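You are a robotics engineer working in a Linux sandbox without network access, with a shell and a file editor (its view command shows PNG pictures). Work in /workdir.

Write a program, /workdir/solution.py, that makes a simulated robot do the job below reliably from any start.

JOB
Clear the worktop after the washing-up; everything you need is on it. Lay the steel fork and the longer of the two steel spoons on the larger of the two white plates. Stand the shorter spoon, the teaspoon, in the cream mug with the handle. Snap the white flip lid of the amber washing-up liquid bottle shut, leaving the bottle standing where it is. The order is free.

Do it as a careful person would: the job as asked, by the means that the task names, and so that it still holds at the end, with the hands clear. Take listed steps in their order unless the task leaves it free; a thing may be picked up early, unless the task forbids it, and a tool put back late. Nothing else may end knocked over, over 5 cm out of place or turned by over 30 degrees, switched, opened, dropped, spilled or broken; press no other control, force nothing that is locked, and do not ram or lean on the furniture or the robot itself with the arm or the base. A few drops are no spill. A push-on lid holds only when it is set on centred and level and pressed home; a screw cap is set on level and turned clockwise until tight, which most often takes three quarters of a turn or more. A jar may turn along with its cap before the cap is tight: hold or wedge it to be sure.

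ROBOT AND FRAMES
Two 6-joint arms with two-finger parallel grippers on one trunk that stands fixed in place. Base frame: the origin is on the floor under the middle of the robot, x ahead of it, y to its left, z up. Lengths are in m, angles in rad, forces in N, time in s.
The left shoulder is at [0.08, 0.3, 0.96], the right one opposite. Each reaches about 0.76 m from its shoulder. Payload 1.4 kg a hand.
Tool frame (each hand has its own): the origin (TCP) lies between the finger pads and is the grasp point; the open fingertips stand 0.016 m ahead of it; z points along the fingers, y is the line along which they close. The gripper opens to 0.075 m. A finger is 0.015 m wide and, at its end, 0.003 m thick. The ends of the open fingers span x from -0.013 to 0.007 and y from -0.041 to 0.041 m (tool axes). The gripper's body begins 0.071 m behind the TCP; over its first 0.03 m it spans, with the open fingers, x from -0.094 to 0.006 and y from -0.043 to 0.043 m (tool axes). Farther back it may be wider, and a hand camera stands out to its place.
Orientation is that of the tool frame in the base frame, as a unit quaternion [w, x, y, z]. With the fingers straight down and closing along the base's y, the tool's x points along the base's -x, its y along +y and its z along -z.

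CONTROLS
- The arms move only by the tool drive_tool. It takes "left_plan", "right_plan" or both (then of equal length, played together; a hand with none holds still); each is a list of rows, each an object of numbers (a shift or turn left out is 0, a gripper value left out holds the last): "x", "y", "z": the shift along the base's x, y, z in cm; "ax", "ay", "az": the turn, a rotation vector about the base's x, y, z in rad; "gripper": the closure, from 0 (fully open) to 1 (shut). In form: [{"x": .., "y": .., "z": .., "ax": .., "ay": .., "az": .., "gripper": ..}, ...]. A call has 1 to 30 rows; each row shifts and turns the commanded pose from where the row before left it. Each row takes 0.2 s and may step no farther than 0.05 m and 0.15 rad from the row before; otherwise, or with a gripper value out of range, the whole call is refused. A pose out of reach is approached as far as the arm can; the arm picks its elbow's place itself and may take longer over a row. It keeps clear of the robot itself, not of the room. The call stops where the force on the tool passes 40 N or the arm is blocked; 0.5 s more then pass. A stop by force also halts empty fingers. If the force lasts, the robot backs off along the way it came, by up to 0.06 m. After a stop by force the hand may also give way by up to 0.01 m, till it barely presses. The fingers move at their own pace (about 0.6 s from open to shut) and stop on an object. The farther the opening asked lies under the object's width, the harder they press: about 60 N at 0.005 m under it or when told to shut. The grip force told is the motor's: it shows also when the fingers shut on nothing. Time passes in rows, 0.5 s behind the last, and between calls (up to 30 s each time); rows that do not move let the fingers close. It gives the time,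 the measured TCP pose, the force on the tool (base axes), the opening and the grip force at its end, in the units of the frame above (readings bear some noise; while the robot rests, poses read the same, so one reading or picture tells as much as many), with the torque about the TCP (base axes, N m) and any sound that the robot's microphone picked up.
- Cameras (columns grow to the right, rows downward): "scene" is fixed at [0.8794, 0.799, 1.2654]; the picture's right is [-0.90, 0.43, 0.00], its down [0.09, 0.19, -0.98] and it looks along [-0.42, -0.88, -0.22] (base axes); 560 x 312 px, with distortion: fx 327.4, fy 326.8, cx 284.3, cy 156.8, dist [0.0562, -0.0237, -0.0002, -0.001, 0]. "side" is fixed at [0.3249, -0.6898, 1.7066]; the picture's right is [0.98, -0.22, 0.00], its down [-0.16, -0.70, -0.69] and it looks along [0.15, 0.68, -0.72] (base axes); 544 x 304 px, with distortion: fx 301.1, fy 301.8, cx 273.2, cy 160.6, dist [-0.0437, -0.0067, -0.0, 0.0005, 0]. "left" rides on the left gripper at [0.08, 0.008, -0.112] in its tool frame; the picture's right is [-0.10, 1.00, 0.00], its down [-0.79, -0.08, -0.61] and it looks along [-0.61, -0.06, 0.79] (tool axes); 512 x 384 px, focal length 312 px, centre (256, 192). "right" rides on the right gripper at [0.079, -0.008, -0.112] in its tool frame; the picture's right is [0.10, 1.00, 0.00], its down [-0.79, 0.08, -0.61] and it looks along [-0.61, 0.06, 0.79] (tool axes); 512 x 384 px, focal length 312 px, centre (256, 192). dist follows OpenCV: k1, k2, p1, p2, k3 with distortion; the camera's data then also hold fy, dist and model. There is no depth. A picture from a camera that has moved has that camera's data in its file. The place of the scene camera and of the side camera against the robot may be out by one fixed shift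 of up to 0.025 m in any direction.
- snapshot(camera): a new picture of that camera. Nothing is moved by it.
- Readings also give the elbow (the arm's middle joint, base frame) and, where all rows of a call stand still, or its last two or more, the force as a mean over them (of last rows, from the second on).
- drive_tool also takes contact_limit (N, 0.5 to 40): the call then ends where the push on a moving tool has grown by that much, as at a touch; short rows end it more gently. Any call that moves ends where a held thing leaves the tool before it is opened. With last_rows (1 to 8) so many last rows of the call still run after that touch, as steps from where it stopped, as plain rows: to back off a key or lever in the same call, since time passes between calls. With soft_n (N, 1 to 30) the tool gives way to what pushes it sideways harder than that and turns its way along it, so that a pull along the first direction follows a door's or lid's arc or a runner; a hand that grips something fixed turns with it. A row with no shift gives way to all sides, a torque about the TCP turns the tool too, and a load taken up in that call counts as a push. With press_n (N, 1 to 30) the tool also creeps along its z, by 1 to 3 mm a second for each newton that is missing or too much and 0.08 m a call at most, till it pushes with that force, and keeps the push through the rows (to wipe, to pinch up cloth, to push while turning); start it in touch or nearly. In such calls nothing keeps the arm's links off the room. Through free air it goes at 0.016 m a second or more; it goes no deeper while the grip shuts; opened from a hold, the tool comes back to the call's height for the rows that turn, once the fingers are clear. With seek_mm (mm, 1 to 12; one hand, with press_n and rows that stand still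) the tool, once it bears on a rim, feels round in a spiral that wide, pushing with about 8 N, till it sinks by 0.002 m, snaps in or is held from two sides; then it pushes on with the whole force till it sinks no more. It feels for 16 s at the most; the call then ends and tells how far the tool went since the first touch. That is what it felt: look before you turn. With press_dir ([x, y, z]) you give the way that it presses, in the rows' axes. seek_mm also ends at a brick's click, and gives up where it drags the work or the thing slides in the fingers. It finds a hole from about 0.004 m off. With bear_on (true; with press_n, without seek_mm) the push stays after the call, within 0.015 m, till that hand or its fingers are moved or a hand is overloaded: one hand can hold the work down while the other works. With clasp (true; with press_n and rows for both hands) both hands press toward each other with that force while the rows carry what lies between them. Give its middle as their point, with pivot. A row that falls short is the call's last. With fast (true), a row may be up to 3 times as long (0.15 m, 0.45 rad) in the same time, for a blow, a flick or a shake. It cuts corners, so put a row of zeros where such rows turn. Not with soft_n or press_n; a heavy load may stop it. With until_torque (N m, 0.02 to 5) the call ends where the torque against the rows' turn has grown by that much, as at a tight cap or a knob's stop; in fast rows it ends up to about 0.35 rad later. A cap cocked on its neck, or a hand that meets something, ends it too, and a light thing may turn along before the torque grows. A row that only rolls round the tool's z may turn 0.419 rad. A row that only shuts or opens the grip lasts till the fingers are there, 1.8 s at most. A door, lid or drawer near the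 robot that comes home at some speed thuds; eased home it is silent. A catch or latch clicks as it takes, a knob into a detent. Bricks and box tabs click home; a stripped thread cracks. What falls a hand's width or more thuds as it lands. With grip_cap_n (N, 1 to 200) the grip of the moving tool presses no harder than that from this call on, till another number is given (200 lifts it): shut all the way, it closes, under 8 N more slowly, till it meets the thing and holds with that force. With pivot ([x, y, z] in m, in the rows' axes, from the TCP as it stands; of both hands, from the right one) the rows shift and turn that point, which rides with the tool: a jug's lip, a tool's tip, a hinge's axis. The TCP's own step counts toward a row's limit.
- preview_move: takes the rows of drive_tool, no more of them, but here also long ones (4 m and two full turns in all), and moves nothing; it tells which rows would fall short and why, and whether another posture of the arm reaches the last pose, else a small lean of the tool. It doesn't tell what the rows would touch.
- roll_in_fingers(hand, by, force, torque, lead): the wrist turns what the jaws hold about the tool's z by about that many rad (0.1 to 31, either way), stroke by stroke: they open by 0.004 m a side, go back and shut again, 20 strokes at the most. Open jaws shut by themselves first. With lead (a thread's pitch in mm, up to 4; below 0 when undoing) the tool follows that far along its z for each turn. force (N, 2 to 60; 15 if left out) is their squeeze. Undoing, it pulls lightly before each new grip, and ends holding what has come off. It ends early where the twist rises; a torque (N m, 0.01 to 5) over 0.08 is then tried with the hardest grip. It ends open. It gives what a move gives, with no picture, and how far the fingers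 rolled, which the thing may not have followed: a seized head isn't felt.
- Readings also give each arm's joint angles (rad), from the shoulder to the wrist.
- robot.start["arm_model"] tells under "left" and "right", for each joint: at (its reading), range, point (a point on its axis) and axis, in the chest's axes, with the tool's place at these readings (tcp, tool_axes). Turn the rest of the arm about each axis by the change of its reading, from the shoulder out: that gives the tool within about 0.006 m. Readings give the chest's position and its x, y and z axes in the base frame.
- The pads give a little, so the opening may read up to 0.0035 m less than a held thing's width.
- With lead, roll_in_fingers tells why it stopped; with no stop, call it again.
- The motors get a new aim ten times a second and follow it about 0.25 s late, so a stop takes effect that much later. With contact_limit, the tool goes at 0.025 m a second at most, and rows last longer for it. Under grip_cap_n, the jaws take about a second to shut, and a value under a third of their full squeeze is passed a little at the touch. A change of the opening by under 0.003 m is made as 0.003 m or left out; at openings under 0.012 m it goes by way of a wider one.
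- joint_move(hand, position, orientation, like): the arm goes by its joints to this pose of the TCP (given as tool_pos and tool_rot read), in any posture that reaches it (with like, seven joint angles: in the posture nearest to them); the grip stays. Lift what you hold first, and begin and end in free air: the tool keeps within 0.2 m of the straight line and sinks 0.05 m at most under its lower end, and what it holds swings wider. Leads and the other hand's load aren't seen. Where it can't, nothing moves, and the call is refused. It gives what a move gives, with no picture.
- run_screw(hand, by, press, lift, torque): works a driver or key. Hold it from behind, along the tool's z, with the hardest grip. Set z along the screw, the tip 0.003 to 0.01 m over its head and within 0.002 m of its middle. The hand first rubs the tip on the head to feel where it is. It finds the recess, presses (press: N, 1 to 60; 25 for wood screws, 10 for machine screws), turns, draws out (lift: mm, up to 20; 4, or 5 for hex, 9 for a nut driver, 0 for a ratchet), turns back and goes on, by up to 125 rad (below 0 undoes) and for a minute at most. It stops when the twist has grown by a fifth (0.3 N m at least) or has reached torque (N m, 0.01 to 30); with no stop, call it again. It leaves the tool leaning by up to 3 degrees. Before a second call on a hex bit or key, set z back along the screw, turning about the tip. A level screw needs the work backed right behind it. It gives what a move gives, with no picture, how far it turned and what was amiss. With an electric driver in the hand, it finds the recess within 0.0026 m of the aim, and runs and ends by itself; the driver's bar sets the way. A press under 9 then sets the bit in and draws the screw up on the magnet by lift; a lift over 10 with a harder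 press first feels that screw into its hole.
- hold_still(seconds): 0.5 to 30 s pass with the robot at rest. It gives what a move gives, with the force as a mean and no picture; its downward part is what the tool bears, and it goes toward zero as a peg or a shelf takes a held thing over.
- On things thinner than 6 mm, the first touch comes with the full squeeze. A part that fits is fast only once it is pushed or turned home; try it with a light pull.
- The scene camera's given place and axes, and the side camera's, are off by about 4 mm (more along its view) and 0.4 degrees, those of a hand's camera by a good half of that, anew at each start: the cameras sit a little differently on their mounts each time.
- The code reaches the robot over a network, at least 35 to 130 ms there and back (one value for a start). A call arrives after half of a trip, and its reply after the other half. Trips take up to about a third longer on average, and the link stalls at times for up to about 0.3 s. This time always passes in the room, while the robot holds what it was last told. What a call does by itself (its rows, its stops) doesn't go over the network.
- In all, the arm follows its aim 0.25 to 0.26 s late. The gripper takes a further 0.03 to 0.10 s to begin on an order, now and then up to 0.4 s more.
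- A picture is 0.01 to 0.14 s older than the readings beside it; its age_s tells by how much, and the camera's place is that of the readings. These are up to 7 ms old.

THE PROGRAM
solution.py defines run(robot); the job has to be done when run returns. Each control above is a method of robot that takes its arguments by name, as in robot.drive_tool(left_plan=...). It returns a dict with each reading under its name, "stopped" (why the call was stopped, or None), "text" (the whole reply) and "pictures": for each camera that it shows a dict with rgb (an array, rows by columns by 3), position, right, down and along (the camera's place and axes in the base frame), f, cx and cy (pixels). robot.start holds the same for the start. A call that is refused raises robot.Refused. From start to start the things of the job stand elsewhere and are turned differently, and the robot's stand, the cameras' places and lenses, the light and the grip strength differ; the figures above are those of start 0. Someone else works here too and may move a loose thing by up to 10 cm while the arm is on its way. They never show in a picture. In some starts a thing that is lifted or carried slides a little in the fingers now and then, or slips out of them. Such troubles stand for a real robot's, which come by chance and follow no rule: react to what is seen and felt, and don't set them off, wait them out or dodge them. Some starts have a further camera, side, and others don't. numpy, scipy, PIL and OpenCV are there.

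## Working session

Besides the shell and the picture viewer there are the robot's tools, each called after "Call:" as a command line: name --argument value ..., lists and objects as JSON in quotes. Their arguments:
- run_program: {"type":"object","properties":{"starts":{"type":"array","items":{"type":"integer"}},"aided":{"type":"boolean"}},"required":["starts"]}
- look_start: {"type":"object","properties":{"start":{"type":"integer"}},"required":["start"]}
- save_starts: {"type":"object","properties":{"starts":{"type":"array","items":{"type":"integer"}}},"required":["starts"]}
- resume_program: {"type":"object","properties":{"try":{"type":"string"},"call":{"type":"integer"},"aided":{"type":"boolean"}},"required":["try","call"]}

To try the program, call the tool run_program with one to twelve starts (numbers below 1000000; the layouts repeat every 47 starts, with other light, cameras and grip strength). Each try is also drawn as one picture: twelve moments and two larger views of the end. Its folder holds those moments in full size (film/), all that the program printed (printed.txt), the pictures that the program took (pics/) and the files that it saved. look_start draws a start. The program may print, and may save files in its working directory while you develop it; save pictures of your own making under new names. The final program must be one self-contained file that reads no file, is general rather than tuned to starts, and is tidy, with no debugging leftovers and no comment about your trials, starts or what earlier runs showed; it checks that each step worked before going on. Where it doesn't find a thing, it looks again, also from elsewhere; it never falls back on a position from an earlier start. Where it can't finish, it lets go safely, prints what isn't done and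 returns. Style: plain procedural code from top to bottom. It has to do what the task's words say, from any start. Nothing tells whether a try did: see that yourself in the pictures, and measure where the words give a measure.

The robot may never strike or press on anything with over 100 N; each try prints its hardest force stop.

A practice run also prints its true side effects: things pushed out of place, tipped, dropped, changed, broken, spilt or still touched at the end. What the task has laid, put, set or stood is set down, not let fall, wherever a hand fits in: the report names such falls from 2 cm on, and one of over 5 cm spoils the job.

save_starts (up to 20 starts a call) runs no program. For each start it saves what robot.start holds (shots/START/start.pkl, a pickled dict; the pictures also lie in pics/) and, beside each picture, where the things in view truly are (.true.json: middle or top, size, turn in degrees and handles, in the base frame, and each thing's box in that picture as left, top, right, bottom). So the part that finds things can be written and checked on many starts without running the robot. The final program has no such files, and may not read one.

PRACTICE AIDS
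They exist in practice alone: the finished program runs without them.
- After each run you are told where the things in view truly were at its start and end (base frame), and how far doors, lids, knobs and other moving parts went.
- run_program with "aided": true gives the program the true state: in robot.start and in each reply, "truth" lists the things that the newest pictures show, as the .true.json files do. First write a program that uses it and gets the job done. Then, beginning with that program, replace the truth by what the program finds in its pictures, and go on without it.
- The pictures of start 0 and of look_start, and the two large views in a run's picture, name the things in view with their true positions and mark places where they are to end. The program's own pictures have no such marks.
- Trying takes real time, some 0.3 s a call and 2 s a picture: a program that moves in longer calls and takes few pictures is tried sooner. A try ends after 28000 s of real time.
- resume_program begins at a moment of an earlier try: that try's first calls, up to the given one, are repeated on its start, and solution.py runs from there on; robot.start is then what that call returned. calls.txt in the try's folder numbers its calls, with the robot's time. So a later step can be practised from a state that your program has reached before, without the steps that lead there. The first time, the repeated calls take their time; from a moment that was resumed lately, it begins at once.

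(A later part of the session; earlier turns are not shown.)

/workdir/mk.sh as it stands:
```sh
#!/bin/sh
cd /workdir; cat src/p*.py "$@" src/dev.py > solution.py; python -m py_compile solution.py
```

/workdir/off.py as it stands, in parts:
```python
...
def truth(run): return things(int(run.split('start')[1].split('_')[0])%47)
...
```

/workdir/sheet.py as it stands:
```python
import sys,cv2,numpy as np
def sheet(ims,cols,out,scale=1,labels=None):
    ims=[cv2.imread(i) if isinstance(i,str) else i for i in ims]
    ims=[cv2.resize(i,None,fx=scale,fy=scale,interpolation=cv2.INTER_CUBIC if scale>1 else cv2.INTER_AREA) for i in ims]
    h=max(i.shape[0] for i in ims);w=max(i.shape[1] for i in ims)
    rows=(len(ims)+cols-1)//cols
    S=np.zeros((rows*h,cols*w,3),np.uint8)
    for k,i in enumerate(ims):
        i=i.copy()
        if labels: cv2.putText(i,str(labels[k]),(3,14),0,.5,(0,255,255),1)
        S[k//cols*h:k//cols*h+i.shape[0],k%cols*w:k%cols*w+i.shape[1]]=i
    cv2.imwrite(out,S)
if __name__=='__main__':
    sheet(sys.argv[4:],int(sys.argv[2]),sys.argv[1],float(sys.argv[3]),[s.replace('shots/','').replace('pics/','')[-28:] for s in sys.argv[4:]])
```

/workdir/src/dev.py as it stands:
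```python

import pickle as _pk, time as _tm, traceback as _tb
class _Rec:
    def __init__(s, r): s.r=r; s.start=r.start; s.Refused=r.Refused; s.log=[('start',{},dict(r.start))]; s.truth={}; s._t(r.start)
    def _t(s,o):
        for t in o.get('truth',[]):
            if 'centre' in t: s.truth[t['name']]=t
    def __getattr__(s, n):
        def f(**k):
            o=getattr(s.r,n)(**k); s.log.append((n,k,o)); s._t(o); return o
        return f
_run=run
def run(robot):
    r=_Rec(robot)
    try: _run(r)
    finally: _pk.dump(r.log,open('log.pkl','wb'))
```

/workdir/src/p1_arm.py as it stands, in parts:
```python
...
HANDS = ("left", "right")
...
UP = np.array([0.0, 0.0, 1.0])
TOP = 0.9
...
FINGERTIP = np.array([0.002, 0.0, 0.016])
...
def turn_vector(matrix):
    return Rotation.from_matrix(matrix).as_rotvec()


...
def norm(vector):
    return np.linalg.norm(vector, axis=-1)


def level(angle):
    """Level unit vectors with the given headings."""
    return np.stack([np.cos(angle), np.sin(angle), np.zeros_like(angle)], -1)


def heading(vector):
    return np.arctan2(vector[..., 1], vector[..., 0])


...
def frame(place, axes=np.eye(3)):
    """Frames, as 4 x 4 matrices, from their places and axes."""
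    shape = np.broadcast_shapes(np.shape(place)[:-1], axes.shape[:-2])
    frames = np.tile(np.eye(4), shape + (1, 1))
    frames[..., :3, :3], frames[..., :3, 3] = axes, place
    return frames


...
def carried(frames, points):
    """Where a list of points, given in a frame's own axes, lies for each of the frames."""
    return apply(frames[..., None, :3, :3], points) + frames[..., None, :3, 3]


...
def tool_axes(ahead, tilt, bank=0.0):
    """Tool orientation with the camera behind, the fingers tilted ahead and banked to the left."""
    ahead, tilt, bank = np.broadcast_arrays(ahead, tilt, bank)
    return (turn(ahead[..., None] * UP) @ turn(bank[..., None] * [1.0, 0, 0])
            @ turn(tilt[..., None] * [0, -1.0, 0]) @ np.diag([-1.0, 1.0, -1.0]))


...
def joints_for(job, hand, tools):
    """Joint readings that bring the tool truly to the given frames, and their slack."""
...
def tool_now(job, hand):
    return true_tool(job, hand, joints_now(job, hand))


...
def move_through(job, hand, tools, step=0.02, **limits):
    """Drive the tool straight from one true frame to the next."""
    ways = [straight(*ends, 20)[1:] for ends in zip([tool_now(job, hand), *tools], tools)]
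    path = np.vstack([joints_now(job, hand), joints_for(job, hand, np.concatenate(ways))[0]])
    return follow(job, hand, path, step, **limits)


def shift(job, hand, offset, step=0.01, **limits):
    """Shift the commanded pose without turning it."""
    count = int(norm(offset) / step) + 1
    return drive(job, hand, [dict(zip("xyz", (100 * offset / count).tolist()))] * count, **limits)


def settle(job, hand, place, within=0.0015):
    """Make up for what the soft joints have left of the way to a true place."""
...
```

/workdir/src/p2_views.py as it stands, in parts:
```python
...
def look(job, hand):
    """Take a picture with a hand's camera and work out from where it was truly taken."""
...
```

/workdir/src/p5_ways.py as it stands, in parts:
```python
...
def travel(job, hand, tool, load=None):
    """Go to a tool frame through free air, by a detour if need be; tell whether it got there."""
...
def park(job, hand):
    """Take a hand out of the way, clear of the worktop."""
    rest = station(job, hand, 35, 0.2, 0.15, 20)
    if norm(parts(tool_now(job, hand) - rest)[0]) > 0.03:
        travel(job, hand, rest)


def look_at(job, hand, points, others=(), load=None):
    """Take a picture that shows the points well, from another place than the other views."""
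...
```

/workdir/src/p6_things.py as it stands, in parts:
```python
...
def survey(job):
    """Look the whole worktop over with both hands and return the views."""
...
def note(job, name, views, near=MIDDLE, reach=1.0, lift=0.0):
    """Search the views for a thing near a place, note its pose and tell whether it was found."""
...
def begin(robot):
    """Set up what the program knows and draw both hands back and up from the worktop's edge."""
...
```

View /workdir/v/a.png

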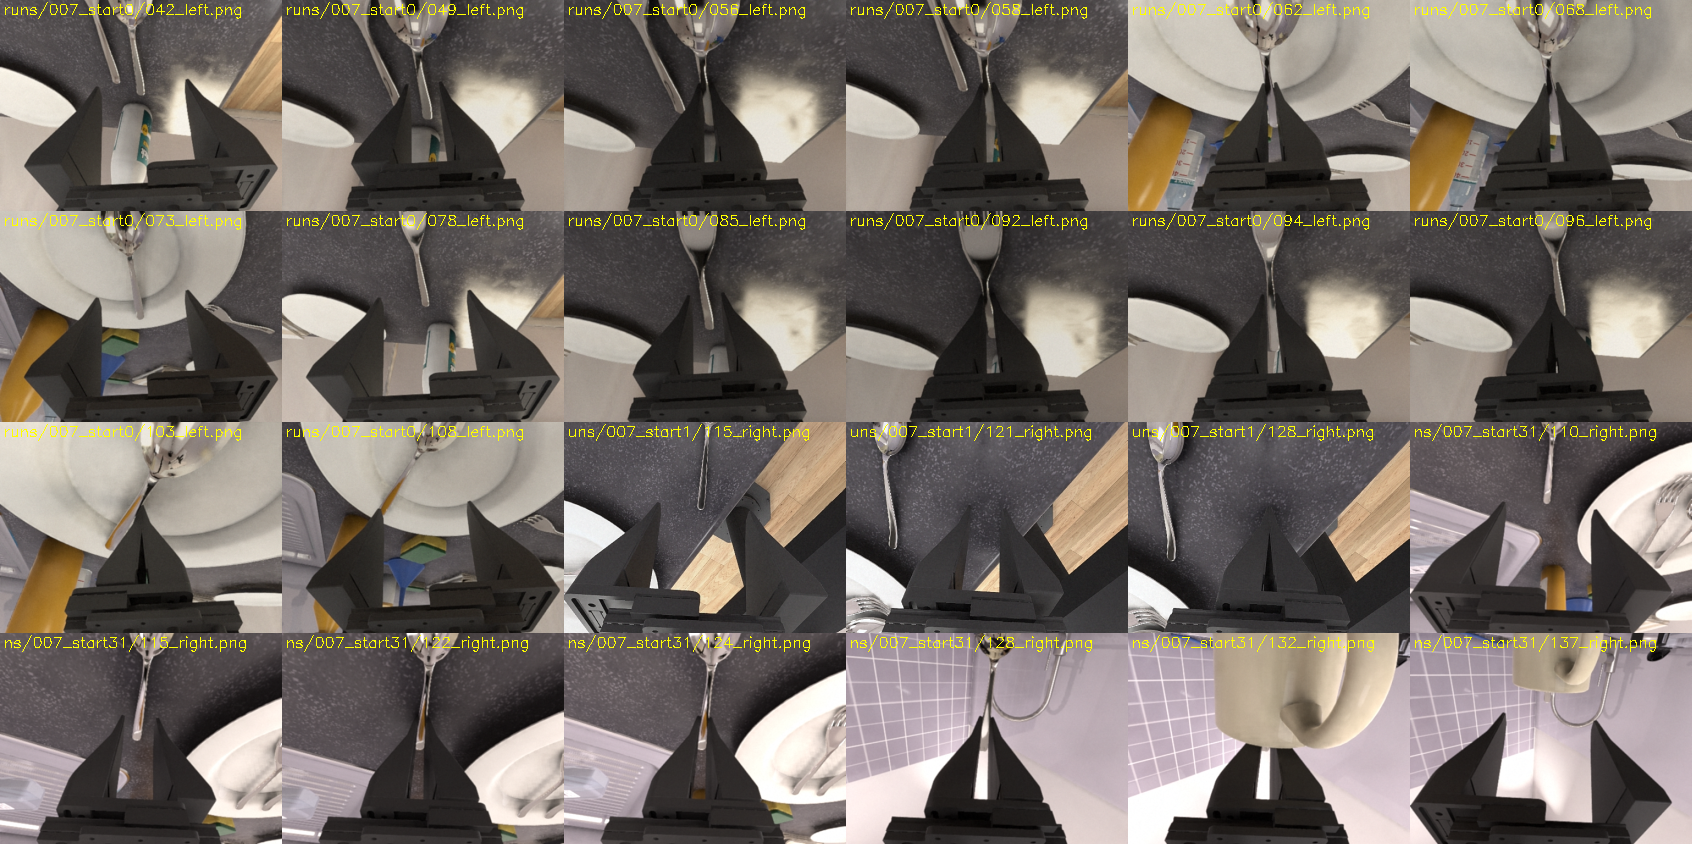

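```bash
cd /workdir; for s in 1 31; do sed -n '/== spoon/,/== teaspoon/p' runs/007_start$s/printed.txt | sed 's/array//g' | grep -v -e '^True' -e '^hover' -e '^near' -e '^settled' | cut -c1-135; done
```

```text
== spoon left [[0.94, -0.0, -0.34, -0.01], [0.05, -0.99, 0.13, -0.0], [-0.34, -0.14, -0.93, 0.02]]
   truth spoon ([0.425, 0.271, 0.909], -89.0, 0, [0.9, 0.918])
confirm spoon [-0.0007  0.      0.      0.      0.    ] 0.79 0.67
   truth spoon ([0.425, 0.271, 0.909], -89.0, 0, [0.9, 0.918])
down tip [425.1 282.7   5.1] ('err', ([-0.4, -2.2,  5. ]), ([-0.1, -0.6,  0.1])) F [0.6, 0.2, 1.5] w 0.0262 0.0 None t 52.2 []
down tip [425.4 283.3   3.5] ('err', ([-0.2, -1.6,  3.5]), ([-0.1, -0.7, -0.2])) F [0.8, -1.2, 4.1] w 0.0262 0.2 None t 53.0 []
down tip [425.5 283.4   3.4] ('err', ([-0. , -1.5,  3.4]), ([ 0.1, -0.6, -0.4])) F [1.0, -3.1, 6.5] w 0.0262 0.2 None t 53.8 []
down tip [425.5 283.4   3.2] ('err', ([-0. , -1.5,  3.2]), ([-0.1, -0.6, -0.5])) F [3.4, -3.2, 9.3] w 0.0262 0.2 None t 54.6 []
shut tip [418.5 283.2   2. ] ('err', ([-6.7, -1.6,  2. ]), ([-0.1,  0.8, -0.9])) F [1.5, -2.2, 8.0] w 0.0074 50.4 None t 55.8 []
   truth spoon ([0.417, 0.271, 0.909], -89.0, 20, [0.894, 0.925])
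lift tip [423.  286.5  32.8] ('err', ([ -2.2,   1.6, -10.2]), ([-0.1,  0.9, -0.5])) F [1.0, 0.1, -3.2] w 0.0072 50.3 None t 57.6 []
   truth spoon ([0.422, 0.275, 0.939], -88.0, 20, [0.924, 0.955])
over tip [502.3  49.6  52.1] ('err', ([-0. ,  5. ,  8.8]), ([-0.1, -0.8,  1. ])) F [-9.2, 5.2, -4.2] w 0.0072 51.3 None t 61.1 []
   truth spoon ([0.494, 0.041, 0.943], -148.0, 21, [0.923, 0.963])
end tip [504.5  42.8  18.8] ('err', ([ 2.2, -1.7,  2.4]), ([-0.3, -0.6,  0.4])) F [-0.3, 0.3, 0.2] w 0.0072 50.7 None t 65.2 []
end tip [504.9  43.6  18.7] ('err', ([ 2.2, -0.6,  2.3]), ([-1.2, -2.2,  0.3])) F [6.8, -4.4, 3.9] w 0.0072 51.3 None t 67.5 []
   truth spoon ([0.496, 0.039, 0.922], -147.0, 23, [0.898, 0.946])
[0.489  0.0388 0.9159]
open tip [498.   46.8   9.7] ('err', ([-4.3,  2.3, -6.6]), ([-0.3, -0.4,  0.3])) F [-0.6, -0.5, 0.7] w 0.0262 0.1 None t 68.9 []
   truth spoon ([0.497, 0.041, 0.921], -147.0, 14, [0.899, 0.943])
confirm spoon [ 0.0015  0.      0.0322  0.0008 -0.0644] 0.79 0.24
== fork left [[0.87, -0.0, -0.5, -0.01], [0.13, -0.97, 0.22, -0.0], [-0.48, -0.26, -0.84, 0.01]]
   truth fork ([0.525, 0.251, 0.911], -90.0, 0, [0.9, 0.922])
confirm fork [ 0.0015 -0.0007  0.0098  0.      0.    ] 0.79 0.71
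   truth fork ([0.525, 0.251, 0.911], -90.0, 0, [0.9, 0.922])
down tip [525.2 266.    6.9] ('err', ([-1.5, -3.5,  6.8]), ([-0. , -0.8,  0.2])) F [1.9, -0.1, 1.0] w 0.0256 0.0 None t 83.2 []
down tip [527.2 268.7   6.5] ('err', ([ 0.4, -0.8,  6.4]), ([-0. , -1.2, -0. ])) F [6.3, -1.7, 3.2] w 0.0256 0.0 None t 84.0 []
down tip [527.2 268.7   6.1] ('err', ([ 0.4, -0.8,  6. ]), ([ 0.1, -1. , -0.2])) F [5.2, -2.2, 5.5] w 0.0256 0.0 None t 84.8 []
down tip [527.5 268.7   6.1] ('err', ([ 0.6, -0.8,  6. ]), ([ 0.1, -1.2, -0.3])) F [1.4, -3.1, 4.4] w 0.0256 0.0 None t 85.6 []
shut tip [529.3 270.6   6.1] ('err', ([2.4, 1.1, 6. ]), ([ 0.1, -1.4, -0.1])) F [1.6, -1.9, 2.6] w 0.0067 51.7 None t 86.8 []
   truth fork ([0.528, 0.252, 0.911], -92.0, 0, [0.9, 0.922])
lift tip [525.7 273.2  40.1] ('err', ([-0.9,  3.7, -3. ]), ([ 0.3, -0.2,  0.2])) F [-5.8, 1.6, -2.4] w 0.0067 51.0 None t 88.5 []
   truth fork ([0.524, 0.255, 0.944], -92.0, 1, [0.933, 0.956])
over tip [530.8   8.5  48.2] ('err', ([-0.2,  3.8,  4.8]), ([-0.4,  0.2,  0.3])) F [-8.0, 6.6, -3.5] w 0.0067 50.5 None t 92.1 []
   truth fork ([0.517, 0.0, 0.946], -152.0, 3, [0.932, 0.96])
end tip [535.3   1.3  22. ] ('err', ([ 4. , -3.4,  5.4]), ([-0.6, -0.9,  0.1])) F [5.7, -3.6, 4.6] w 0.0067 51.1 None t 94.4 []
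end tip [535.5   1.2  21.6] ('err', ([ 3.3, -3. ,  4.5]), ([-2.8, -4.3,  0.1])) F [8.5, -5.1, 6.3] w 0.0067 50.9 None t 97.0 []
   truth fork ([0.522, -0.004, 0.923], -152.0, 5, [0.903, 0.943])
[ 0.513  -0.0028  0.9159]
open tip [531.2   4.5  14.9] ('err', ([-0.6,  0.2, -2. ]), ([-1.9, -2.9,  0. ])) F [2.5, -2.0, 3.4] w 0.0256 0.0 None t 98.4 []
   truth fork ([0.509, 0.007, 0.922], -145.0, 5, [0.903, 0.941])
confirm fork [-0.0001  0.0097  0.084  -0.0075 -0.042 ] 0.93 0.3
== teaspoon right [[0.98, -0.0, 0.17, -0.03], [-0.0, -1.0, -0.0, 0.0], [0.17, 0.0, -0.98, 0.02]]
== spoon left [[-1.0, 0.0, 0.0, -0.01], [0.0, 1.0, 0.0, 0.0], [0.0, 0.0, -1.0, 0.02]]
   truth spoon ([0.334, 0.328, 0.909], -96.0, 0, [0.9, 0.918])
confirm spoon [ 0.0008  0.     -0.0098  0.      0.    ] 0.86 0.5
   truth spoon ([0.334, 0.328, 0.909], -96.0, 0, [0.9, 0.918])
down tip [335.4 334.7   7.4] ('err', ([1.2, 0.1, 7.4]), ([ 0.3, -0. , -0.5])) F [0.5, -0.6, 1.5] w 0.0258 0.0 None t 51.5 []
down tip [334.7 334.7   2.6] ('err', ([0.5, 0.1, 2.6]), ([ 0.1, -0. , -0.6])) F [-2.8, -0.7, 0.7] w 0.0258 0.1 None t 52.3 []
down tip [335.4 334.7   1.7] ('err', ([1.2, 0.1, 1.7]), ([ 0.3, -0.2, -0.5])) F [0.2, -0.5, 3.7] w 0.0258 0.1 None t 53.0 []
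down tip [335.4 334.9   1.6] ('err', ([1.2, 0.3, 1.6]), ([ 0.3, -0.2, -0.5])) F [3.0, -2.2, 5.7] w 0.0258 0.0 None t 53.8 []
shut tip [335.7 335.1   1.5] ('err', ([1.4, 0.4, 1.5]), ([ 0.3, -0.4, -0.4])) F [1.5, -1.5, 5.9] w 0.0069 54.9 None t 55.0 []
   truth spoon ([0.336, 0.328, 0.909], -98.0, 5, [0.898, 0.92])
lift tip [333.2 335.8  35.7] ('err', ([-0.7,  1.1, -7.3]), ([ 0.5,  0.9, -0.6])) F [0.4, -0.5, -2.7] w 0.0066 55.2 None t 56.8 []
   truth spoon ([0.334, 0.329, 0.942], -98.0, 6, [0.931, 0.953])
over tip [447.9  45.9  50.4] ('err', ([1.5, 3. , 7.2]), ([-0.9, -0.5,  0.4])) F [-8.3, 5.7, -3.7] w 0.0066 55.3 None t 60.7 []
   truth spoon ([0.44, 0.041, 0.947], -152.0, 5, [0.933, 0.96])
end tip [447.5  41.3  19. ] ('err', ([ 1.1, -1.8,  2.8]), ([-0.4, -0.5,  0. ])) F [-5.4, 4.2, -1.6] w 0.0066 55.3 None t 64.5 []
end tip [448.8  41.5  18. ] ('err', ([ 1.9, -1.2,  1.8]), ([-1.2, -2.2, -0.1])) F [4.4, -3.2, 4.9] w 0.0066 54.8 None t 66.8 []
   truth spoon ([0.443, 0.039, 0.923], -151.0, 4, [0.907, 0.938])
[0.4377 0.0381 0.9159]
open tip [445.2  44.5  13.6] ('err', ([-1.5,  1.5, -2.6]), ([-0.6, -1.4,  0. ])) F [1.4, -0.3, 1.2] w 0.0264 0.0 None t 68.2 []
   truth spoon ([0.449, 0.042, 0.921], -150.0, 5, [0.903, 0.938])
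confirm spoon [ 0.0031 -0.0007 -0.0098 -0.0075 -0.0196] 0.86 0.35
== fork left [[0.87, -0.0, -0.5, -0.01], [-0.0, -1.0, 0.0, -0.0], [-0.5, 0.0, -0.87, 0.01]]
   truth fork ([0.541, 0.216, 0.911], 180.0, 0, [0.9, 0.922])
confirm fork [ 0.0037  0.0008 -0.0098  0.      0.    ] 0.93 0.53
   truth fork ([0.541, 0.216, 0.911], 180.0, 0, [0.9, 0.922])
down tip [554.1 215.6   6.1] ('err', ([-4.2, -0.4,  6.1]), ([-0.2,  0. ,  0.2])) F [-10.1, 0.3, -1.6] w 0.0261 0.2 None t 84.6 []
down tip [555.9 215.4   4.7] ('err', ([-2.5, -0.6,  4.6]), ([-0.2, -0.1,  0.2])) F [-4.7, 0.8, 0.1] w 0.0261 0.0 None t 85.3 []
down tip [556.8 215.4   4.6] ('err', ([-1.6, -0.6,  4.6]), ([-0.2, -0.2,  0.2])) F [-4.5, 0.7, 2.0] w 0.0261 0.0 None t 86.1 []
down tip [557.3 215.6   4.3] ('err', ([-1.1, -0.4,  4.2]), ([-0.2, -0.1,  0.2])) F [-11.6, 0.8, 1.6] w 0.0261 0.0 None t 86.9 []
shut tip [561.3 215.2   5.4] ('err', ([ 2.7, -0.7,  5.3]), ([-0.3, -1. ,  0.2])) F [-3.3, -0.7, 2.4] w 0.0072 55.4 None t 88.1 []
   truth fork ([0.544, 0.216, 0.911], 180.0, 0, [0.9, 0.922])
lift tip [562.3 214.5  43.7] ('err', ([ 3.8, -1.5,  0.7]), ([-0.1, -0.7,  0.1])) F [-10.3, 1.5, -3.8] w 0.0072 55.4 None t 89.9 []
   truth fork ([0.545, 0.217, 0.949], 180.0, 0, [0.938, 0.96])
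over tip [478.3   9.1  43. ] ('err', ([ 0. ,  3.1, -0.3]), ([-0.7,  0.3, -0.2])) F [-6.6, 8.1, -5.4] w 0.0072 54.7 None t 93.1 []
   truth fork ([0.464, 0.001, 0.949], -150.0, 0, [0.937, 0.96])
end tip [478.9   6.3  19.8] ('err', ([ 0.4, -0. ,  3.3]), ([ 0.4, -0.3,  0.1])) F [7.2, -6.4, 4.6] w 0.0072 55.1 None t 95.4 []
end tip [479.1   6.5  19. ] ('err', ([0.4, 0.3, 2.4]), ([ 0.1, -1. ,  0.1])) F [5.0, -5.0, 7.3] w 0.0072 55.1 None t 97.7 []
   truth fork ([0.464, 0.002, 0.922], -151.0, 5, [0.903, 0.942])
[ 0.4617 -0.0035  0.9159]
open tip [479.    5.9  12.4] ('err', ([ 0.3, -0.4, -4.1]), ([ 0.4, -0.9,  0.2])) F [1.0, -1.3, 2.9] w 0.0261 0.1 None t 99.0 []
   truth fork ([0.464, 0.002, 0.922], -151.0, 5, [0.903, 0.942])
confirm fork [-0.0023  0.0015 -0.0112 -0.009  -0.105 ] 0.71 0.3
== teaspoon right [[0.98, -0.0, -0.17, -0.03], [-0.0, -1.0, 0.0, 0.0], [-0.17, 0.0, -0.98, 0.02]]
```

```bash
cd /workdir
cat >> src/dev.py <<'EOF'
import builtins as _bi
_dbg=open('dbg.txt','w')
np.set_printoptions(suppress=True,linewidth=200,precision=4)
def print(*a): _bi.print(*a,file=_dbg,flush=True)
def st(job,hand,tag,tool=None):
    n=job['now'];t=tool_now(job,hand)
    print(tag,'tip',((carried(t,FINGERTIP[None])[0]-[0,0,TOP])*1000).round(1),*(() if tool is None else ('err',((t-tool)[:3,3]*1000).round(1),np.degrees(turn_vector(t[:3,:3]@tool[:3,:3].T)).round(1))),'F',n[hand+'_contact_force'],'w',n[hand+'_width'],n[hand+'_grasp_force'],n['stopped'] or '',{k:v for k,v in n.items() if 'sound' in k or 'hear' in k} or '')
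def tr(job,name):
    t=job['robot'].truth.get(name);print('   truth',name,t and (t['centre'],t.get('yaw'),t.get('tilt'),t.get('foot_top_z')))
EOF
cat > src/x_lid.py <<'EOF'

LN='flip lid of the washing-up liquid'
def run(robot):
    job=begin(robot);V=survey(job)
    for n in ('plate','mug','bottle','spray'): note(job,n,V)
    t=robot.truth[LN];d=np.cross(UP,t['axis']);d/=norm(d);hinge=np.array(t['pivot']);cap=hinge+.016*d
    hand='left' if cap[1]>0 else 'right'
    pts=cap+np.array([[0,.03,.04],[0,-.03,.04],[0,.04,-.06],[0,-.04,-.06],[0,0,.04],[0,0,0],[0,0,-.19]])
    for h in (HANDS[hand=='left'],hand):
        vs=[]
        for k in range(2): vs.append(look_at(job,h,pts,vs))
        if h!=hand: park(job,h)
    t=robot.truth[LN];d=np.cross(UP,t['axis']);d/=norm(d);hinge=np.array(t['pivot']);cap=hinge+.016*d
    out=heading(cap-job['arms'][hand]['points'][0]);c=d@level(out)
    A=np.array([[-.022,.026],[0,.026],[.012,.023],[.021,.017],[.026,.008]])
    C=np.array([[-.010,.039],[.004,.034],[.012,.028],[.02,.02],[.024,.008]])
    P=C if c<-.6 else A
    tips=hinge+P[:,:1]*d+P[:,1:]*UP+.006*(level(out)-c*d)
    tips=np.vstack([np.r_[(tips[0]-.07*level(out))[:2],hinge[2]+.046],np.r_[tips[0,:2],hinge[2]+.044],tips])
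    tools=[]
    for tip in tips:
        p=np.radians(np.arange(25,-20,-1.));ax=tool_axes(out,np.pi/2-p);F=frame(tip-ax@[.007,0,.016],ax)
        k=(joints_for(job,hand,F)[1]>.06).argmax();tools.append(F[k]);print('pitch',np.degrees(p[k]))
    print(hand,'c',c,'cap',cap,job['things']['bottle']['pose'])
    def L(tag,tool):
        st(job,hand,tag,tool);t=robot.truth[LN];print('      lid',t['now'],((t['pivot']-hinge)*1000).round())
    travel(job,hand,tools[0]);settle(job,hand,tools[0][:3,3]);look(job,hand);L('pre',tools[0])
    for k,tool in enumerate(tools[1:]):
        move_through(job,hand,[tool],.008);L('p%d'%k,tool)
        if k in(0,5): look(job,hand)
    for k in range(9):
        shift(job,hand,-.004*UP);L('press',tools[-1])
        if 'click' in job['now']['text']: print(job['now']['text'][:1500],list(job['now']));break
    look(job,hand)
    shift(job,hand,(.004*k+.02)*UP);L('up',tools[-1])
    move_through(job,hand,[tools[0]]);look(job,hand);L('back',tools[0])
    look_at(job,hand,pts);park(job,hand)
EOF
./mk.sh src/x_lid.py
```

```text
(no output)
```

Call:
run_program --starts '[36,2,3,27]' --aided true

```text
start 36: the program ran to its end; ended at 86 s after 70 calls; force stops 0; side effects: none; picture: runs/008_start36/film.png
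truly, at the start (base frame, m): fork middle [0.605, 0.28, 0.911], turned 12.0 degrees; dinner plate middle [0.5, 0.067, 0.912], turned -90.0 degrees; spoon middle [0.407, 0.402, 0.909], turned 86.0 degrees; teaspoon middle [0.415, -0.153, 0.907], turned 90.0 degrees; mug top [0.483, -0.403, 0.907], turned -37.0 degrees; flip lid of the washing-up liquid middle [0.729, -0.016, 1.113], turned to 70.0 degrees (shut 0.0, open 150.0); mug middle [0.497, -0.414, 0.947], turned -37.0 degrees; spray bottle middle [0.5, 0.503, 1.035], turned -90.0 degrees; top drawer unit drawer middle [0.675, 0.29, 0.777], slid to 0.0 (shut 0.0, open 0.665); middle cupboard drawer middle [0.675, -0.27, 0.777], slid to 0.0 (shut 0.0, open 0.665); spray bottle trigger middle [0.5, 0.539, 1.125], turned to -0.0 degrees (shut 0.0, open 20.0); side plate middle [0.71, 0.455, 0.91], turned -90.0 degrees; sponge middle [0.71, 0.14, 0.916]; second drawer unit drawer middle [0.675, 0.29, 0.633], slid to 0.0 (shut 0.0, open 0.665)
truly, at the end (base frame, m): fork middle [0.605, 0.28, 0.911], turned 12.0 degrees; dinner plate middle [0.5, 0.067, 0.912], turned -90.0 degrees; spoon middle [0.407, 0.402, 0.909], turned 86.0 degrees; teaspoon middle [0.415, -0.153, 0.907], turned 90.0 degrees; mug top [0.483, -0.403, 0.907], turned -37.0 degrees; flip lid of the washing-up liquid middle [0.743, -0.01, 1.101], turned to -0.0 degrees (shut 0.0, open 150.0); mug middle [0.497, -0.414, 0.947], turned -37.0 degrees; spray bottle middle [0.5, 0.503, 1.035], turned -90.0 degrees; spray bottle trigger middle [0.5, 0.539, 1.125], turned to -0.0 degrees (shut 0.0, open 20.0)
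truly, parts that move: flip lid of the washing-up liquid turns from 0 (shut) to 150 (open) degrees: 70 at the start, -0 to 70 on the way, -0 at the end; top drawer unit drawer slides from 0 (shut) to 665 (open) mm: 0 at the start, 0 to 0 on the way, 0 at the end; middle cupboard drawer slides from 0 (shut) to 665 (open) mm: 0 at the start, 0 to 0 on the way, 0 at the end; spray bottle trigger turns from 0 (shut) to 20 (open) degrees: -0 at the start, -0 to -0 on the way, -0 at the end; second drawer unit drawer slides from 0 (shut) to 665 (open) mm: 0 at the start, 0 to 0 on the way, 0 at the end; tank lid turns from 0 (shut) to 160 (open) degrees: 141.2 at the start, 141.2 to 141.2 on the way, 141.2 at the end

start 2: the program ran to its end; ended at 87 s after 70 calls; force stops 0; side effects: washing up liquid tipped; washing up liquid poured by the flow law (a stand-in: does not count); washing up liquid was pushed out of place; something was spilt; picture: runs/008_start2/film.png
truly, at the start (base frame, m): fork middle [0.441, 0.251, 0.911], turned -86.0 degrees; dinner plate middle [0.439, 0.001, 0.912], turned -180.0 degrees; spoon middle [0.337, 0.297, 0.909], turned -91.0 degrees; teaspoon middle [0.401, -0.2, 0.907], turned 178.0 degrees; mug top [0.488, -0.472, 0.907], turned -101.0 degrees; flip lid of the washing-up liquid middle [0.679, -0.024, 1.113], turned to 70.0 degrees (shut 0.0, open 150.0); spray bottle middle [0.45, 0.453, 1.035], turned -90.0 degrees; mug middle [0.485, -0.49, 0.947], turned -101.0 degrees; side plate middle [0.66, 0.405, 0.91], turned -90.0 degrees; top drawer unit drawer middle [0.625, 0.24, 0.777], slid to 0.0 (shut 0.0, open 0.665); sponge middle [0.66, 0.09, 0.916]
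truly, at the end (base frame, m): fork middle [0.441, 0.251, 0.911], turned -86.0 degrees; dinner plate middle [0.423, -0.017, 0.912], turned 167.0 degrees; spoon middle [0.337, 0.297, 0.909], turned -91.0 degrees; teaspoon middle [0.401, -0.2, 0.907], turned 178.0 degrees; mug top [0.488, -0.472, 0.907], turned -101.0 degrees; flip lid of the washing-up liquid middle [0.6, -0.326, 0.926], turned to 96.8 degrees (shut 0.0, open 150.0); spray bottle middle [0.45, 0.453, 1.035], turned -90.0 degrees; mug middle [0.485, -0.49, 0.947], turned -101.0 degrees; washing-up liquid cap middle [0.627, -0.318, 0.913], turned -43.0 degrees
truly, parts that move: flip lid of the washing-up liquid turns from 0 (shut) to 150 (open) degrees: 70 at the start, 41.7 to 150 on the way, 96.8 at the end; top drawer unit drawer slides from 0 (shut) to 665 (open) mm: 0 at the start, 0 to 0 on the way, 0 at the end; spray bottle trigger turns from 0 (shut) to 20 (open) degrees: -0 at the start, -0 to -0 on the way, -0 at the end; tank lid turns from 0 (shut) to 160 (open) degrees: 141.2 at the start, 141.2 to 141.2 on the way, 141.2 at the end

start 3: the program ran to its end; ended at 90 s after 70 calls; force stops 0; side effects: none; picture: runs/008_start3/film.png
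truly, at the start (base frame, m): fork middle [0.562, 0.116, 0.911], turned -86.0 degrees; dinner plate middle [0.5, -0.133, 0.912], turned -90.0 degrees; spoon middle [0.42, 0.124, 0.909], turned 94.0 degrees; teaspoon middle [0.452, -0.324, 0.907], turned 163.0 degrees; mug top [0.483, -0.443, 0.907], turned -56.0 degrees; flip lid of the washing-up liquid middle [0.714, -0.183, 1.113], turned to 70.0 degrees (shut 0.0, open 150.0); spray bottle middle [0.5, 0.303, 1.035], turned -90.0 degrees; mug middle [0.493, -0.458, 0.947], turned -56.0 degrees; spray bottle trigger middle [0.5, 0.339, 1.125], turned to -0.0 degrees (shut 0.0, open 20.0); side plate middle [0.71, 0.255, 0.91], turned -90.0 degrees; middle cupboard drawer middle [0.675, -0.47, 0.777], slid to 0.0 (shut 0.0, open 0.665); top drawer unit drawer middle [0.675, 0.09, 0.777], slid to 0.0 (shut 0.0, open 0.665); washing-up liquid middle [0.716, -0.197, 0.997], turned 9.0 degrees
truly, at the end (base frame, m): fork middle [0.562, 0.116, 0.911], turned -86.0 degrees; dinner plate middle [0.5, -0.133, 0.912], turned -90.0 degrees; spoon middle [0.42, 0.124, 0.909], turned 94.0 degrees; teaspoon middle [0.452, -0.324, 0.907], turned 163.0 degrees; mug top [0.483, -0.443, 0.907], turned -56.0 degrees; flip lid of the washing-up liquid middle [0.716, -0.198, 1.101], turned to -0.0 degrees (shut 0.0, open 150.0); mug middle [0.493, -0.458, 0.947], turned -56.0 degrees; spray bottle trigger middle [0.5, 0.339, 1.125], turned to -0.0 degrees (shut 0.0, open 20.0); spray bottle middle [0.5, 0.303, 1.035], turned -90.0 degrees
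truly, parts that move: flip lid of the washing-up liquid turns from 0 (shut) to 150 (open) degrees: 70 at the start, -0 to 70 on the way, -0 at the end; spray bottle trigger turns from 0 (shut) to 20 (open) degrees: -0 at the start, -0 to -0 on the way, -0 at the end; middle cupboard drawer slides from 0 (shut) to 665 (open) mm: 0 at the start, 0 to 0 on the way, 0 at the end; top drawer unit drawer slides from 0 (shut) to 665 (open) mm: 0 at the start, 0 to 0 on the way, 0 at the end

start 27: the program ran to its end; ended at 83 s after 62 calls; force stops 0; side effects: none; picture: runs/008_start27/film.png
truly, at the start (base frame, m): fork middle [0.463, 0.285, 0.911], turned -8.0 degrees; dinner plate middle [0.5, 0.067, 0.912], turned -90.0 degrees; spoon middle [0.573, 0.425, 0.909], turned -90.0 degrees; teaspoon middle [0.412, -0.275, 0.907], turned 59.0 degrees; mug top [0.53, -0.296, 0.907], turned -49.0 degrees; flip lid of the washing-up liquid middle [0.745, 0.009, 1.113], turned to 70.0 degrees (shut 0.0, open 150.0); mug middle [0.542, -0.309, 0.947], turned -49.0 degrees; spray bottle middle [0.5, 0.503, 1.035], turned -90.0 degrees; middle cupboard drawer middle [0.675, -0.27, 0.777], slid to 0.0 (shut 0.0, open 0.665); top drawer unit drawer middle [0.675, 0.29, 0.777], slid to 0.0 (shut 0.0, open 0.665); spray bottle trigger middle [0.5, 0.539, 1.125], turned to -0.0 degrees (shut 0.0, open 20.0); side plate middle [0.71, 0.455, 0.91], turned -90.0 degrees; sponge middle [0.71, 0.14, 0.916]
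truly, at the end (base frame, m): fork middle [0.463, 0.285, 0.911], turned -8.0 degrees; dinner plate middle [0.5, 0.067, 0.912], turned -90.0 degrees; spoon middle [0.573, 0.425, 0.909], turned -90.0 degrees; teaspoon middle [0.412, -0.275, 0.907], turned 59.0 degrees; mug top [0.53, -0.296, 0.907], turned -49.0 degrees; flip lid of the washing-up liquid middle [0.736, -0.004, 1.101], turned to -0.0 degrees (shut 0.0, open 150.0); spray bottle middle [0.5, 0.503, 1.035], turned -90.0 degrees; spray bottle trigger middle [0.5, 0.539, 1.125], turned to -0.0 degrees (shut 0.0, open 20.0); mug middle [0.542, -0.309, 0.947], turned -49.0 degrees
truly, parts that move: flip lid of the washing-up liquid turns from 0 (shut) to 150 (open) degrees: 70 at the start, -0 to 70 on the way, -0 at the end; middle cupboard drawer slides from 0 (shut) to 665 (open) mm: 0 at the start, 0 to 0 on the way, 0 at the end; top drawer unit drawer slides from 0 (shut) to 665 (open) mm: 0 at the start, 0 to 0 on the way, 0 at the end; spray bottle trigger turns from 0 (shut) to 20 (open) degrees: -0 at the start, -0 to -0 on the way, -0 at the end
```

```bash
cd /workdir; for s in 2 36 3 27; do echo "## $s"; grep -v -e '^note' runs/008_start$s/dbg.txt | sed -z 's/\n      lid/ lid/g; s/\npitch//g' | cut -c1-200 | head -24; done; python sheet.py v/a.png 6 .55 $(ls runs/008_start2/pics/*_{left,right}.png | sort | tail -10) $(ls runs/008_start27/pics/*_{left,right}.png | sort| tail -10) $(ls runs/008_start36/pics/*_{left,right}.png | sort| tail -10)
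```

```text
## 2
pitch 23.0 9.0 10.0 13.0 16.0 18.0 21.0
right c -0.8680485314454929 cap [ 0.6651 -0.0226  1.096 ] [ 0.667  -0.0183  1.5611  0.      0.    ]
pre tip [631.2 -48.6 222. ] err [  2.1   1.8 -24.3] [-0.5  1.5 -0. ] F [-7.7, -2.7, -7.3] w 0.0 38.5   lid 70.0 [0. 0. 0.]
p0 tip [688.1 -24.6 270.1] err [-4.1 -3.  24.5] [ 0.8 -2.2 -0.1] F [-1.8, -1.1, -0.4] w 0.0 37.9   lid 70.0 [0. 0. 0.]
p1 tip [694.1 -20.1 240.8] err [2.1 1.5 0.8] [ 0.1 -0.3  0.1] F [-3.6, -2.0, -2.0] w 0.0 38.9   lid 70.0 [0. 0. 0.]
p2 tip [682.7 -20.7 227.2] err [ 4.4 -0.5 -7.7] [-0.1  0.1  0.1] F [8.7, 3.9, 2.8] w 0.0 38.7   lid 57.1 [0. 0. 0.]
p3 tip [669.  -22.5 227.3] err [-1.6 -3.1 -1.5] [-0.2  0.2 -0. ] F [-9.8, -6.2, -5.6] w 0.0 38.5   lid 47.4 [0. 0. 0.]
p4 tip [663.1 -17.9 223.6] err [0.4 0.6 2.8] [ 0.  -0.4  0.1] F [3.9, 1.4, 1.7] w 0.0 38.6   lid 41.7 [2. 0. 0.]
p5 tip [658.5 -18.1 209.3] err [-0.4  0.   0.7] [-0.1  0.2  0.2] F [5.3, 1.8, 1.6] w 0.0 38.7   lid 46.8 [0. 0. 0.]
press tip [659.4 -17.7 200.7] err [ 0.4  0.4 -7.9] [-0.3  0.4  0.2] F [9.3, 4.2, 3.8] w 0.0 38.6   lid 46.0 [0. 0. 0.]
press tip [659.4 -17.5 194.3] err [  0.5   0.7 -14.2] [-0.3  0.7  0.2] F [11.4, 4.2, 4.6] w 0.0 38.4   lid 46.0 [-1. -1.  0.]
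press tip [666.1 -13.5 246.9] err [ 6.3  4.2 36.2] [ 3.4 -7.3  0.3] F [1.9, -1.0, 1.0] w 0.0 37.7   lid 114.1 [-37.  18.  57.]
press tip [668.1 -34.8 210.4] err [  8.5 -16.1   1.1] [ 0.2 -2.5 -2.7] F [2.1, -1.6, 0.6] w 0.0 38.4   lid 140.5 [-49.  44.  98.]
press tip [660.3 -22.1 190.2] err [  1.2  -3.6 -18.5] [ 0.2  0.1 -1.6] F [-5.9, -2.9, -2.9] w 0.0 38.6   lid 150.0 [-80. 102.  86.]
press tip [658.2 -17.7 186. ] err [ -0.8   0.7 -22.6] [ 0.1  0.4 -1. ] F [4.0, 1.0, 2.8] w 0.0 39.2   lid 97.3 [-53.  80.  47.]
press tip [657.7 -17.2 176. ] err [ -1.2   1.1 -32.4] [-0.1  1.  -0.7] F [10.6, 5.0, 4.4] w 0.0 38.3   lid 97.3 [-86.  48.  14.]
press tip [657.8 -17.4 168.9] err [ -1.1   0.9 -39.4] [-0.2  1.3 -0.8] F [0.7, -0.6, 0.8] w 0.0 38.2   lid 97.3 [-73.  78.   5.]
press tip [659.3 -20.4 163.7] err [  0.4  -2.  -44.6] [-0.3  1.3 -1. ] F [11.8, 4.3, 3.8] w 0.0 39.2   lid 94.8 [-101.   51.   -6.]
up tip [656.9 -18.8 205.7] err [-2.  -0.4 -2.7] [-0.3  1.2 -0.7] F [4.4, 1.5, 1.7] w 0.0 38.6   lid 94.8 [-86.  98.   0.]
back tip [632.7 -47.3 230.9] err [  3.5   3.  -15.4] [-0.5  1.2  0.3] F [-2.9, 0.0, -5.7] w 0.0 39.0   lid 94.8 [-18.  57.  10.]
## 36
pitch 22.0 9.0 11.0 6.000000000000001 2.0 0.0 0.0
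right c 0.999998901961662 cap [ 0.7417 -0.0098  1.096 ] [ 0.7437 -0.012  -0.1333  0.      0.    ]
pre tip [644.7 -51.4 242.3] err [ 0.7 -0.1 -4.2] [-0.4  0.8 -0.1] F [3.6, 2.1, 2.8] w 0.0 41.0   lid 70.0 [0. 0. 0.]
p0 tip [706.3 -25.1 249.6] err [-1.2 -0.8  4.5] [-0.  -0.6 -0. ] F [-4.6, -1.9, -1.2] w 0.0 41.1   lid 70.0 [0. 0. 0.]
p1 tip [708.5 -23.6 225.4] err [ 0.9  0.7 -1.5] [-0.1 -0.3 -0.1] F [-1.2, -0.4, -0.6] w 0.0 40.6   lid 70.0 [0. 0. 0.]
p2 tip [725.3 -16.6 230.6] err [-2.1 -0.9  3.7] [-0.1  0.3  0.2] F [-8.5, -3.2, -1.8] w 0.0 40.2   lid 70.0 [0. 0. 0.]
p3 tip [737.9 -11.1 227.8] err [-0.3  0.1  3.7] [ 0.4 -0.2  0. ] F [3.9, 1.1, 1.6] w 0.0 40.9   lid 34.5 [0. 0. 0.]
p4 tip [746.4  -7.5 214. ] err [ 0.1  0.3 -3.9] [0.  0.4 0. ] F [-14.2, -5.8, -2.8] w 0.0 41.1  {'heard': 'click'} lid -0.0 [0. 0. 0.]
p5 tip [750.7  -6.3 214. ] err [-0.3 -0.5  4.8] [ 0.1 -0.8  0. ] F [-13.7, -5.0, -2.0] w 0.0 40.8   lid -0.0 [0. 0. 0.]
press tip [752.3  -4.9 214.8] err [1.3 0.9 5.2] [ 0.6 -2.   0.1] F [-11.2, -4.2, -2.3] w 0.0 40.7   lid -0.0 [1. 0. 0.]
press tip [753.4  -4.8 216.3] err [2.4 1.  6.4] [ 1.1 -3.   0.1] F [8.5, 2.6, 4.0] w 0.0 41.1   lid -0.0 [3. 1. 1.]
press tip [753.6  -4.8 216.3] err [2.6 1.  6.2] [ 1.3 -3.6  0. ] F [8.3, 2.9, 3.1] w 0.0 40.4   lid -0.0 [3. 1. 1.]
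press tip [753.5  -4.8 216.3] err [2.5 1.  6.1] [ 1.5 -4.   0.1] F [7.8, 3.1, 4.0] w 0.0 40.8   lid -0.0 [3. 1. 1.]
press tip [753.4  -5.2 216.7] err [2.4 0.6 6.3] [ 1.8 -4.7  0.1] F [10.4, 4.6, 5.1] w 0.0 40.5   lid -0.0 [3. 1. 1.]
press tip [753.   -5.3 216.6] err [1.9 0.5 6.1] [ 2.  -5.1 -0.1] F [13.5, 5.6, 5.2] w 0.0 41.3   lid -0.0 [2. 1. 1.]
press tip [752.8  -4.7 216.3] err [1.8 1.1 5.6] [ 2.3 -5.5  0.1] F [13.2, 6.2, 4.5] w 0.0 40.7   lid -0.0 [2. 0. 1.]
press tip [752.6  -5.2 216.1] err [1.5 0.6 5.3] [ 2.4 -6.   0.1] F [7.9, 3.9, 5.0] w 0.0 40.6   lid -0.0 [2. 0. 0.]
press tip [753.1  -5.2 216. ] err [2.  0.6 5. ] [ 2.7 -6.6  0.1] F [5.0, 3.7, 5.0] w 0.0 41.1   lid -0.0 [2. 0. 1.]
up tip [751.   -6.1 221.1] err [ 0.1 -0.3 11.8] [ 0.2 -0.9  0.1] F [1.3, 0.5, 0.2] w 0.0 40.8   lid -0.0 [0. 0. 0.]
back tip [647.  -50.3 231.1] err [  3.1   1.  -15.1] [-0.7  1.2  0. ] F [8.7, 4.1, 3.8] w 0.0 40.6   lid -0.0 [0. 0. 0.]
## 3
pitch 25.0 14.999999999999998 18.0 18.0 18.0 19.0 20.0
right c -0.005740483532995638 cap [ 0.7164 -0.1968  1.096 ] [ 0.7147 -0.197   0.1     0.      0.    ]
pre tip [ 646.6 -169.7  263.6] err [-3.1 -0.9 16.9] [ 0.3 -0.7  0.2] F [-7.7, -2.8, -4.6] w 0.0 41.0   lid 70.0 [0. 0. 0.]
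p0 tip [ 718.  -156.1  239.2] err [ 0.2  2.1 -5.4] [ 0.1  0.8 -0.2] F [-3.5, -1.1, -1.2] w 0.0 41.6   lid 70.0 [0. 0. 0.]
p1 tip [ 717.6 -157.4  228.8] err [-0.5  0.7  2. ] [-0.1 -0.2  0.1] F [-10.2, -1.8, -3.9] w 0.0 41.3   lid 70.0 [0. 0. 0.]
p2 tip [ 724.3 -177.7  219.7] err [ 2.9  2.1 -7. ] [-0.   0.3  0.2] F [7.5, 1.3, 3.9] w 0.0 40.9   lid 61.4 [0. 0. 0.]
p3 tip [ 723.9 -191.9  216.3] err [ 0.7 -0.1 -7.3] [-0.1  0.8 -0.2] F [5.3, 0.8, 0.9] w 0.0 41.1   lid 20.1 [0. 0. 0.]
p4 tip [ 722.3 -203.2  231.5] err [-2.5 -2.6 13.5] [ 0.1 -1.2 -0.3] F [-6.8, -0.5, -3.7] w 0.0 41.5   lid 18.8 [0. 0. 0.]
p5 tip [ 725.4 -204.7  209.7] err [-0.1  0.7  0.9] [-0.1 -0.1  0.3] F [-3.2, -0.8, -0.5] w 0.0 41.2  {'heard': 'click'} lid -0.0 [0. 0. 0.]
press tip [ 729.5 -204.4  210.2] err [3.8 1.1 1.1] [ 0.1 -1.4  0.2] F [13.3, 2.2, 6.3] w 0.0 40.9   lid -0.0 [0. 0. 0.]
press tip [ 730.6 -204.4  209.7] err [4.8 1.1 0.5] [ 0.2 -1.9  0.2] F [9.2, 1.9, 4.6] w 0.0 40.8   lid -0.0 [0. 0. 0.]
press tip [ 731.5 -204.8  209.3] err [ 5.7  0.7 -0.1] [ 0.3 -2.6  0.1] F [8.3, 1.2, 5.7] w 0.0 41.1   lid -0.0 [0. 0. 0.]
press tip [ 731.6 -204.8  209.1] err [ 5.7  0.7 -0.4] [ 0.2 -3.2  0.1] F [8.7, 1.7, 5.4] w 0.0 40.7   lid -0.0 [0. 0. 0.]
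press tip [ 731.8 -204.8  208.9] err [ 5.9  0.7 -0.8] [ 0.3 -3.6  0.1] F [7.5, 1.0, 5.9] w 0.0 41.5   lid -0.0 [0. 0. 0.]
press tip [ 732.4 -204.8  208.6] err [ 6.4  0.7 -1.2] [ 0.3 -4.1  0.1] F [7.5, 1.6, 6.0] w 0.0 40.6   lid -0.0 [0. 0. 0.]
press tip [ 732.6 -205.   208.3] err [ 6.5  0.5 -1.7] [ 0.6 -4.9  0.1] F [7.7, 1.1, 5.5] w 0.0 41.0   lid -0.0 [0. 0. 0.]
press tip [ 733.4 -204.8  207.8] err [ 7.3  0.7 -2.3] [ 0.6 -5.3  0.1] F [6.9, 1.4, 5.0] w 0.0 41.0   lid -0.0 [0. 0. 0.]
press tip [ 734.  -204.7  207.9] err [ 7.8  0.8 -2.4] [ 0.6 -6.  -0. ] F [8.0, 1.5, 7.5] w 0.0 41.1   lid -0.0 [0. 0. 0.]
up tip [ 723.8 -206.1  223.8] err [-1.8 -0.6 15. ] [-0.  -0.6  0.1] F [-3.5, 0.0, -0.5] w 0.0 41.4   lid -0.0 [0. 0. 0.]
back tip [ 654.2 -169.5  231.4] err [  4.8  -0.6 -14.8] [-0.3  1.4  0.5] F [-6.7, -3.3, -7.0] w 0.0 40.8   lid -0.0 [0. 0. 0.]
## 27
pitch 10.0 -14.0 -13.0 -5.0 -2.0 2.0 5.0
right c -0.8673771461240347 cap [ 0.7355 -0.0029  1.096 ] [ 0.732  -0.001   2.6139  0.      0.    ]
pre tip [693.2 -10.4 239.7] err [ 3.2  1.1 -7.2] [-0.4 -0.1  0.3] F [3.8, 2.4, 1.3] w 0.0 35.6   lid 70.0 [0. 0. 0.]
p0 tip [746.7  11.3 255.2] err [-5.6 -4.5 10.2] [ 0.2 -0.4 -0.2] F [-7.9, -3.2, -2.4] w 0.0 35.6   lid 70.0 [0. 0. 0.]
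p1 tip [752.1  15.5 245.3] err [-0.1 -0.3  5.1] [ 0.5 -1.1  0.1] F [-7.8, -3.9, -2.4] w 0.0 35.3   lid 70.0 [0. 0. 0.]
p2 tip [747.3   7.7 231.5] err [ 2.7  2.8 -3.6] [ 0.1 -0.5  0.1] F [-2.1, 0.2, -0.2] w 0.0 35.5   lid 59.5 [1. 0. 0.]
p3 tip [741.3  -0.6 224. ] err [ 1.2  0.8 -4.9] [-0.2  0.2  0.2] F [-0.1, 0.8, -1.6] w 0.0 35.1   lid 35.8 [2. 1. 0.]
p4 tip [733.5  -8.3 214.9] err [-2.1 -0.5 -5.6] [-0.6  1.7 -0.1] F [-9.0, -2.4, -3.2] w 0.0 35.1   lid 14.4 [0. 0. 0.]
p5 tip [733.6 -11.4 211.6] err [ 0.  -0.4  2.5] [ 0.2 -0.3 -0.1] F [-11.0, -4.0, -4.0] w 0.0 35.0   lid 12.7 [0. 0. 0.]
press tip [734.2 -11.  205.6] err [ 0.6 -0.1 -3.4] [ 0.2 -0.3 -0.1] F [4.0, 2.0, 0.8] w 0.0 35.1  {'heard': 'click'} lid -0.0 [0. 0. 0.]
time_s: 73.5
left_tool_pos: [0.2215, 0.4028, 1.049]
left_tool_rot: [0.143, -0.289, 0.946, 0.043]
left_contact_force: [0.2, -0.9, 1.5]
left_ft_torque: [0.04, -0.05, 0.05]
left_width: 0.0
left_grasp_force: 33.2
left_joint angles: [-0.569, -0.367, 0.0, 1.833, 1.377, 1.576, 0.023]
left_elbow: [-0.003, 0.2598, 1.206]
right_tool_pos: [0.7223, -0.0201, 1.1124]
right_tool_rot: [0.663, -0.149, 0.722, 0.132]
right_contact_force: [4.0, 2.0, 0.8]
right_ft_torque: [0.01, -0.01, -0.01]
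right_width: 0.0
```

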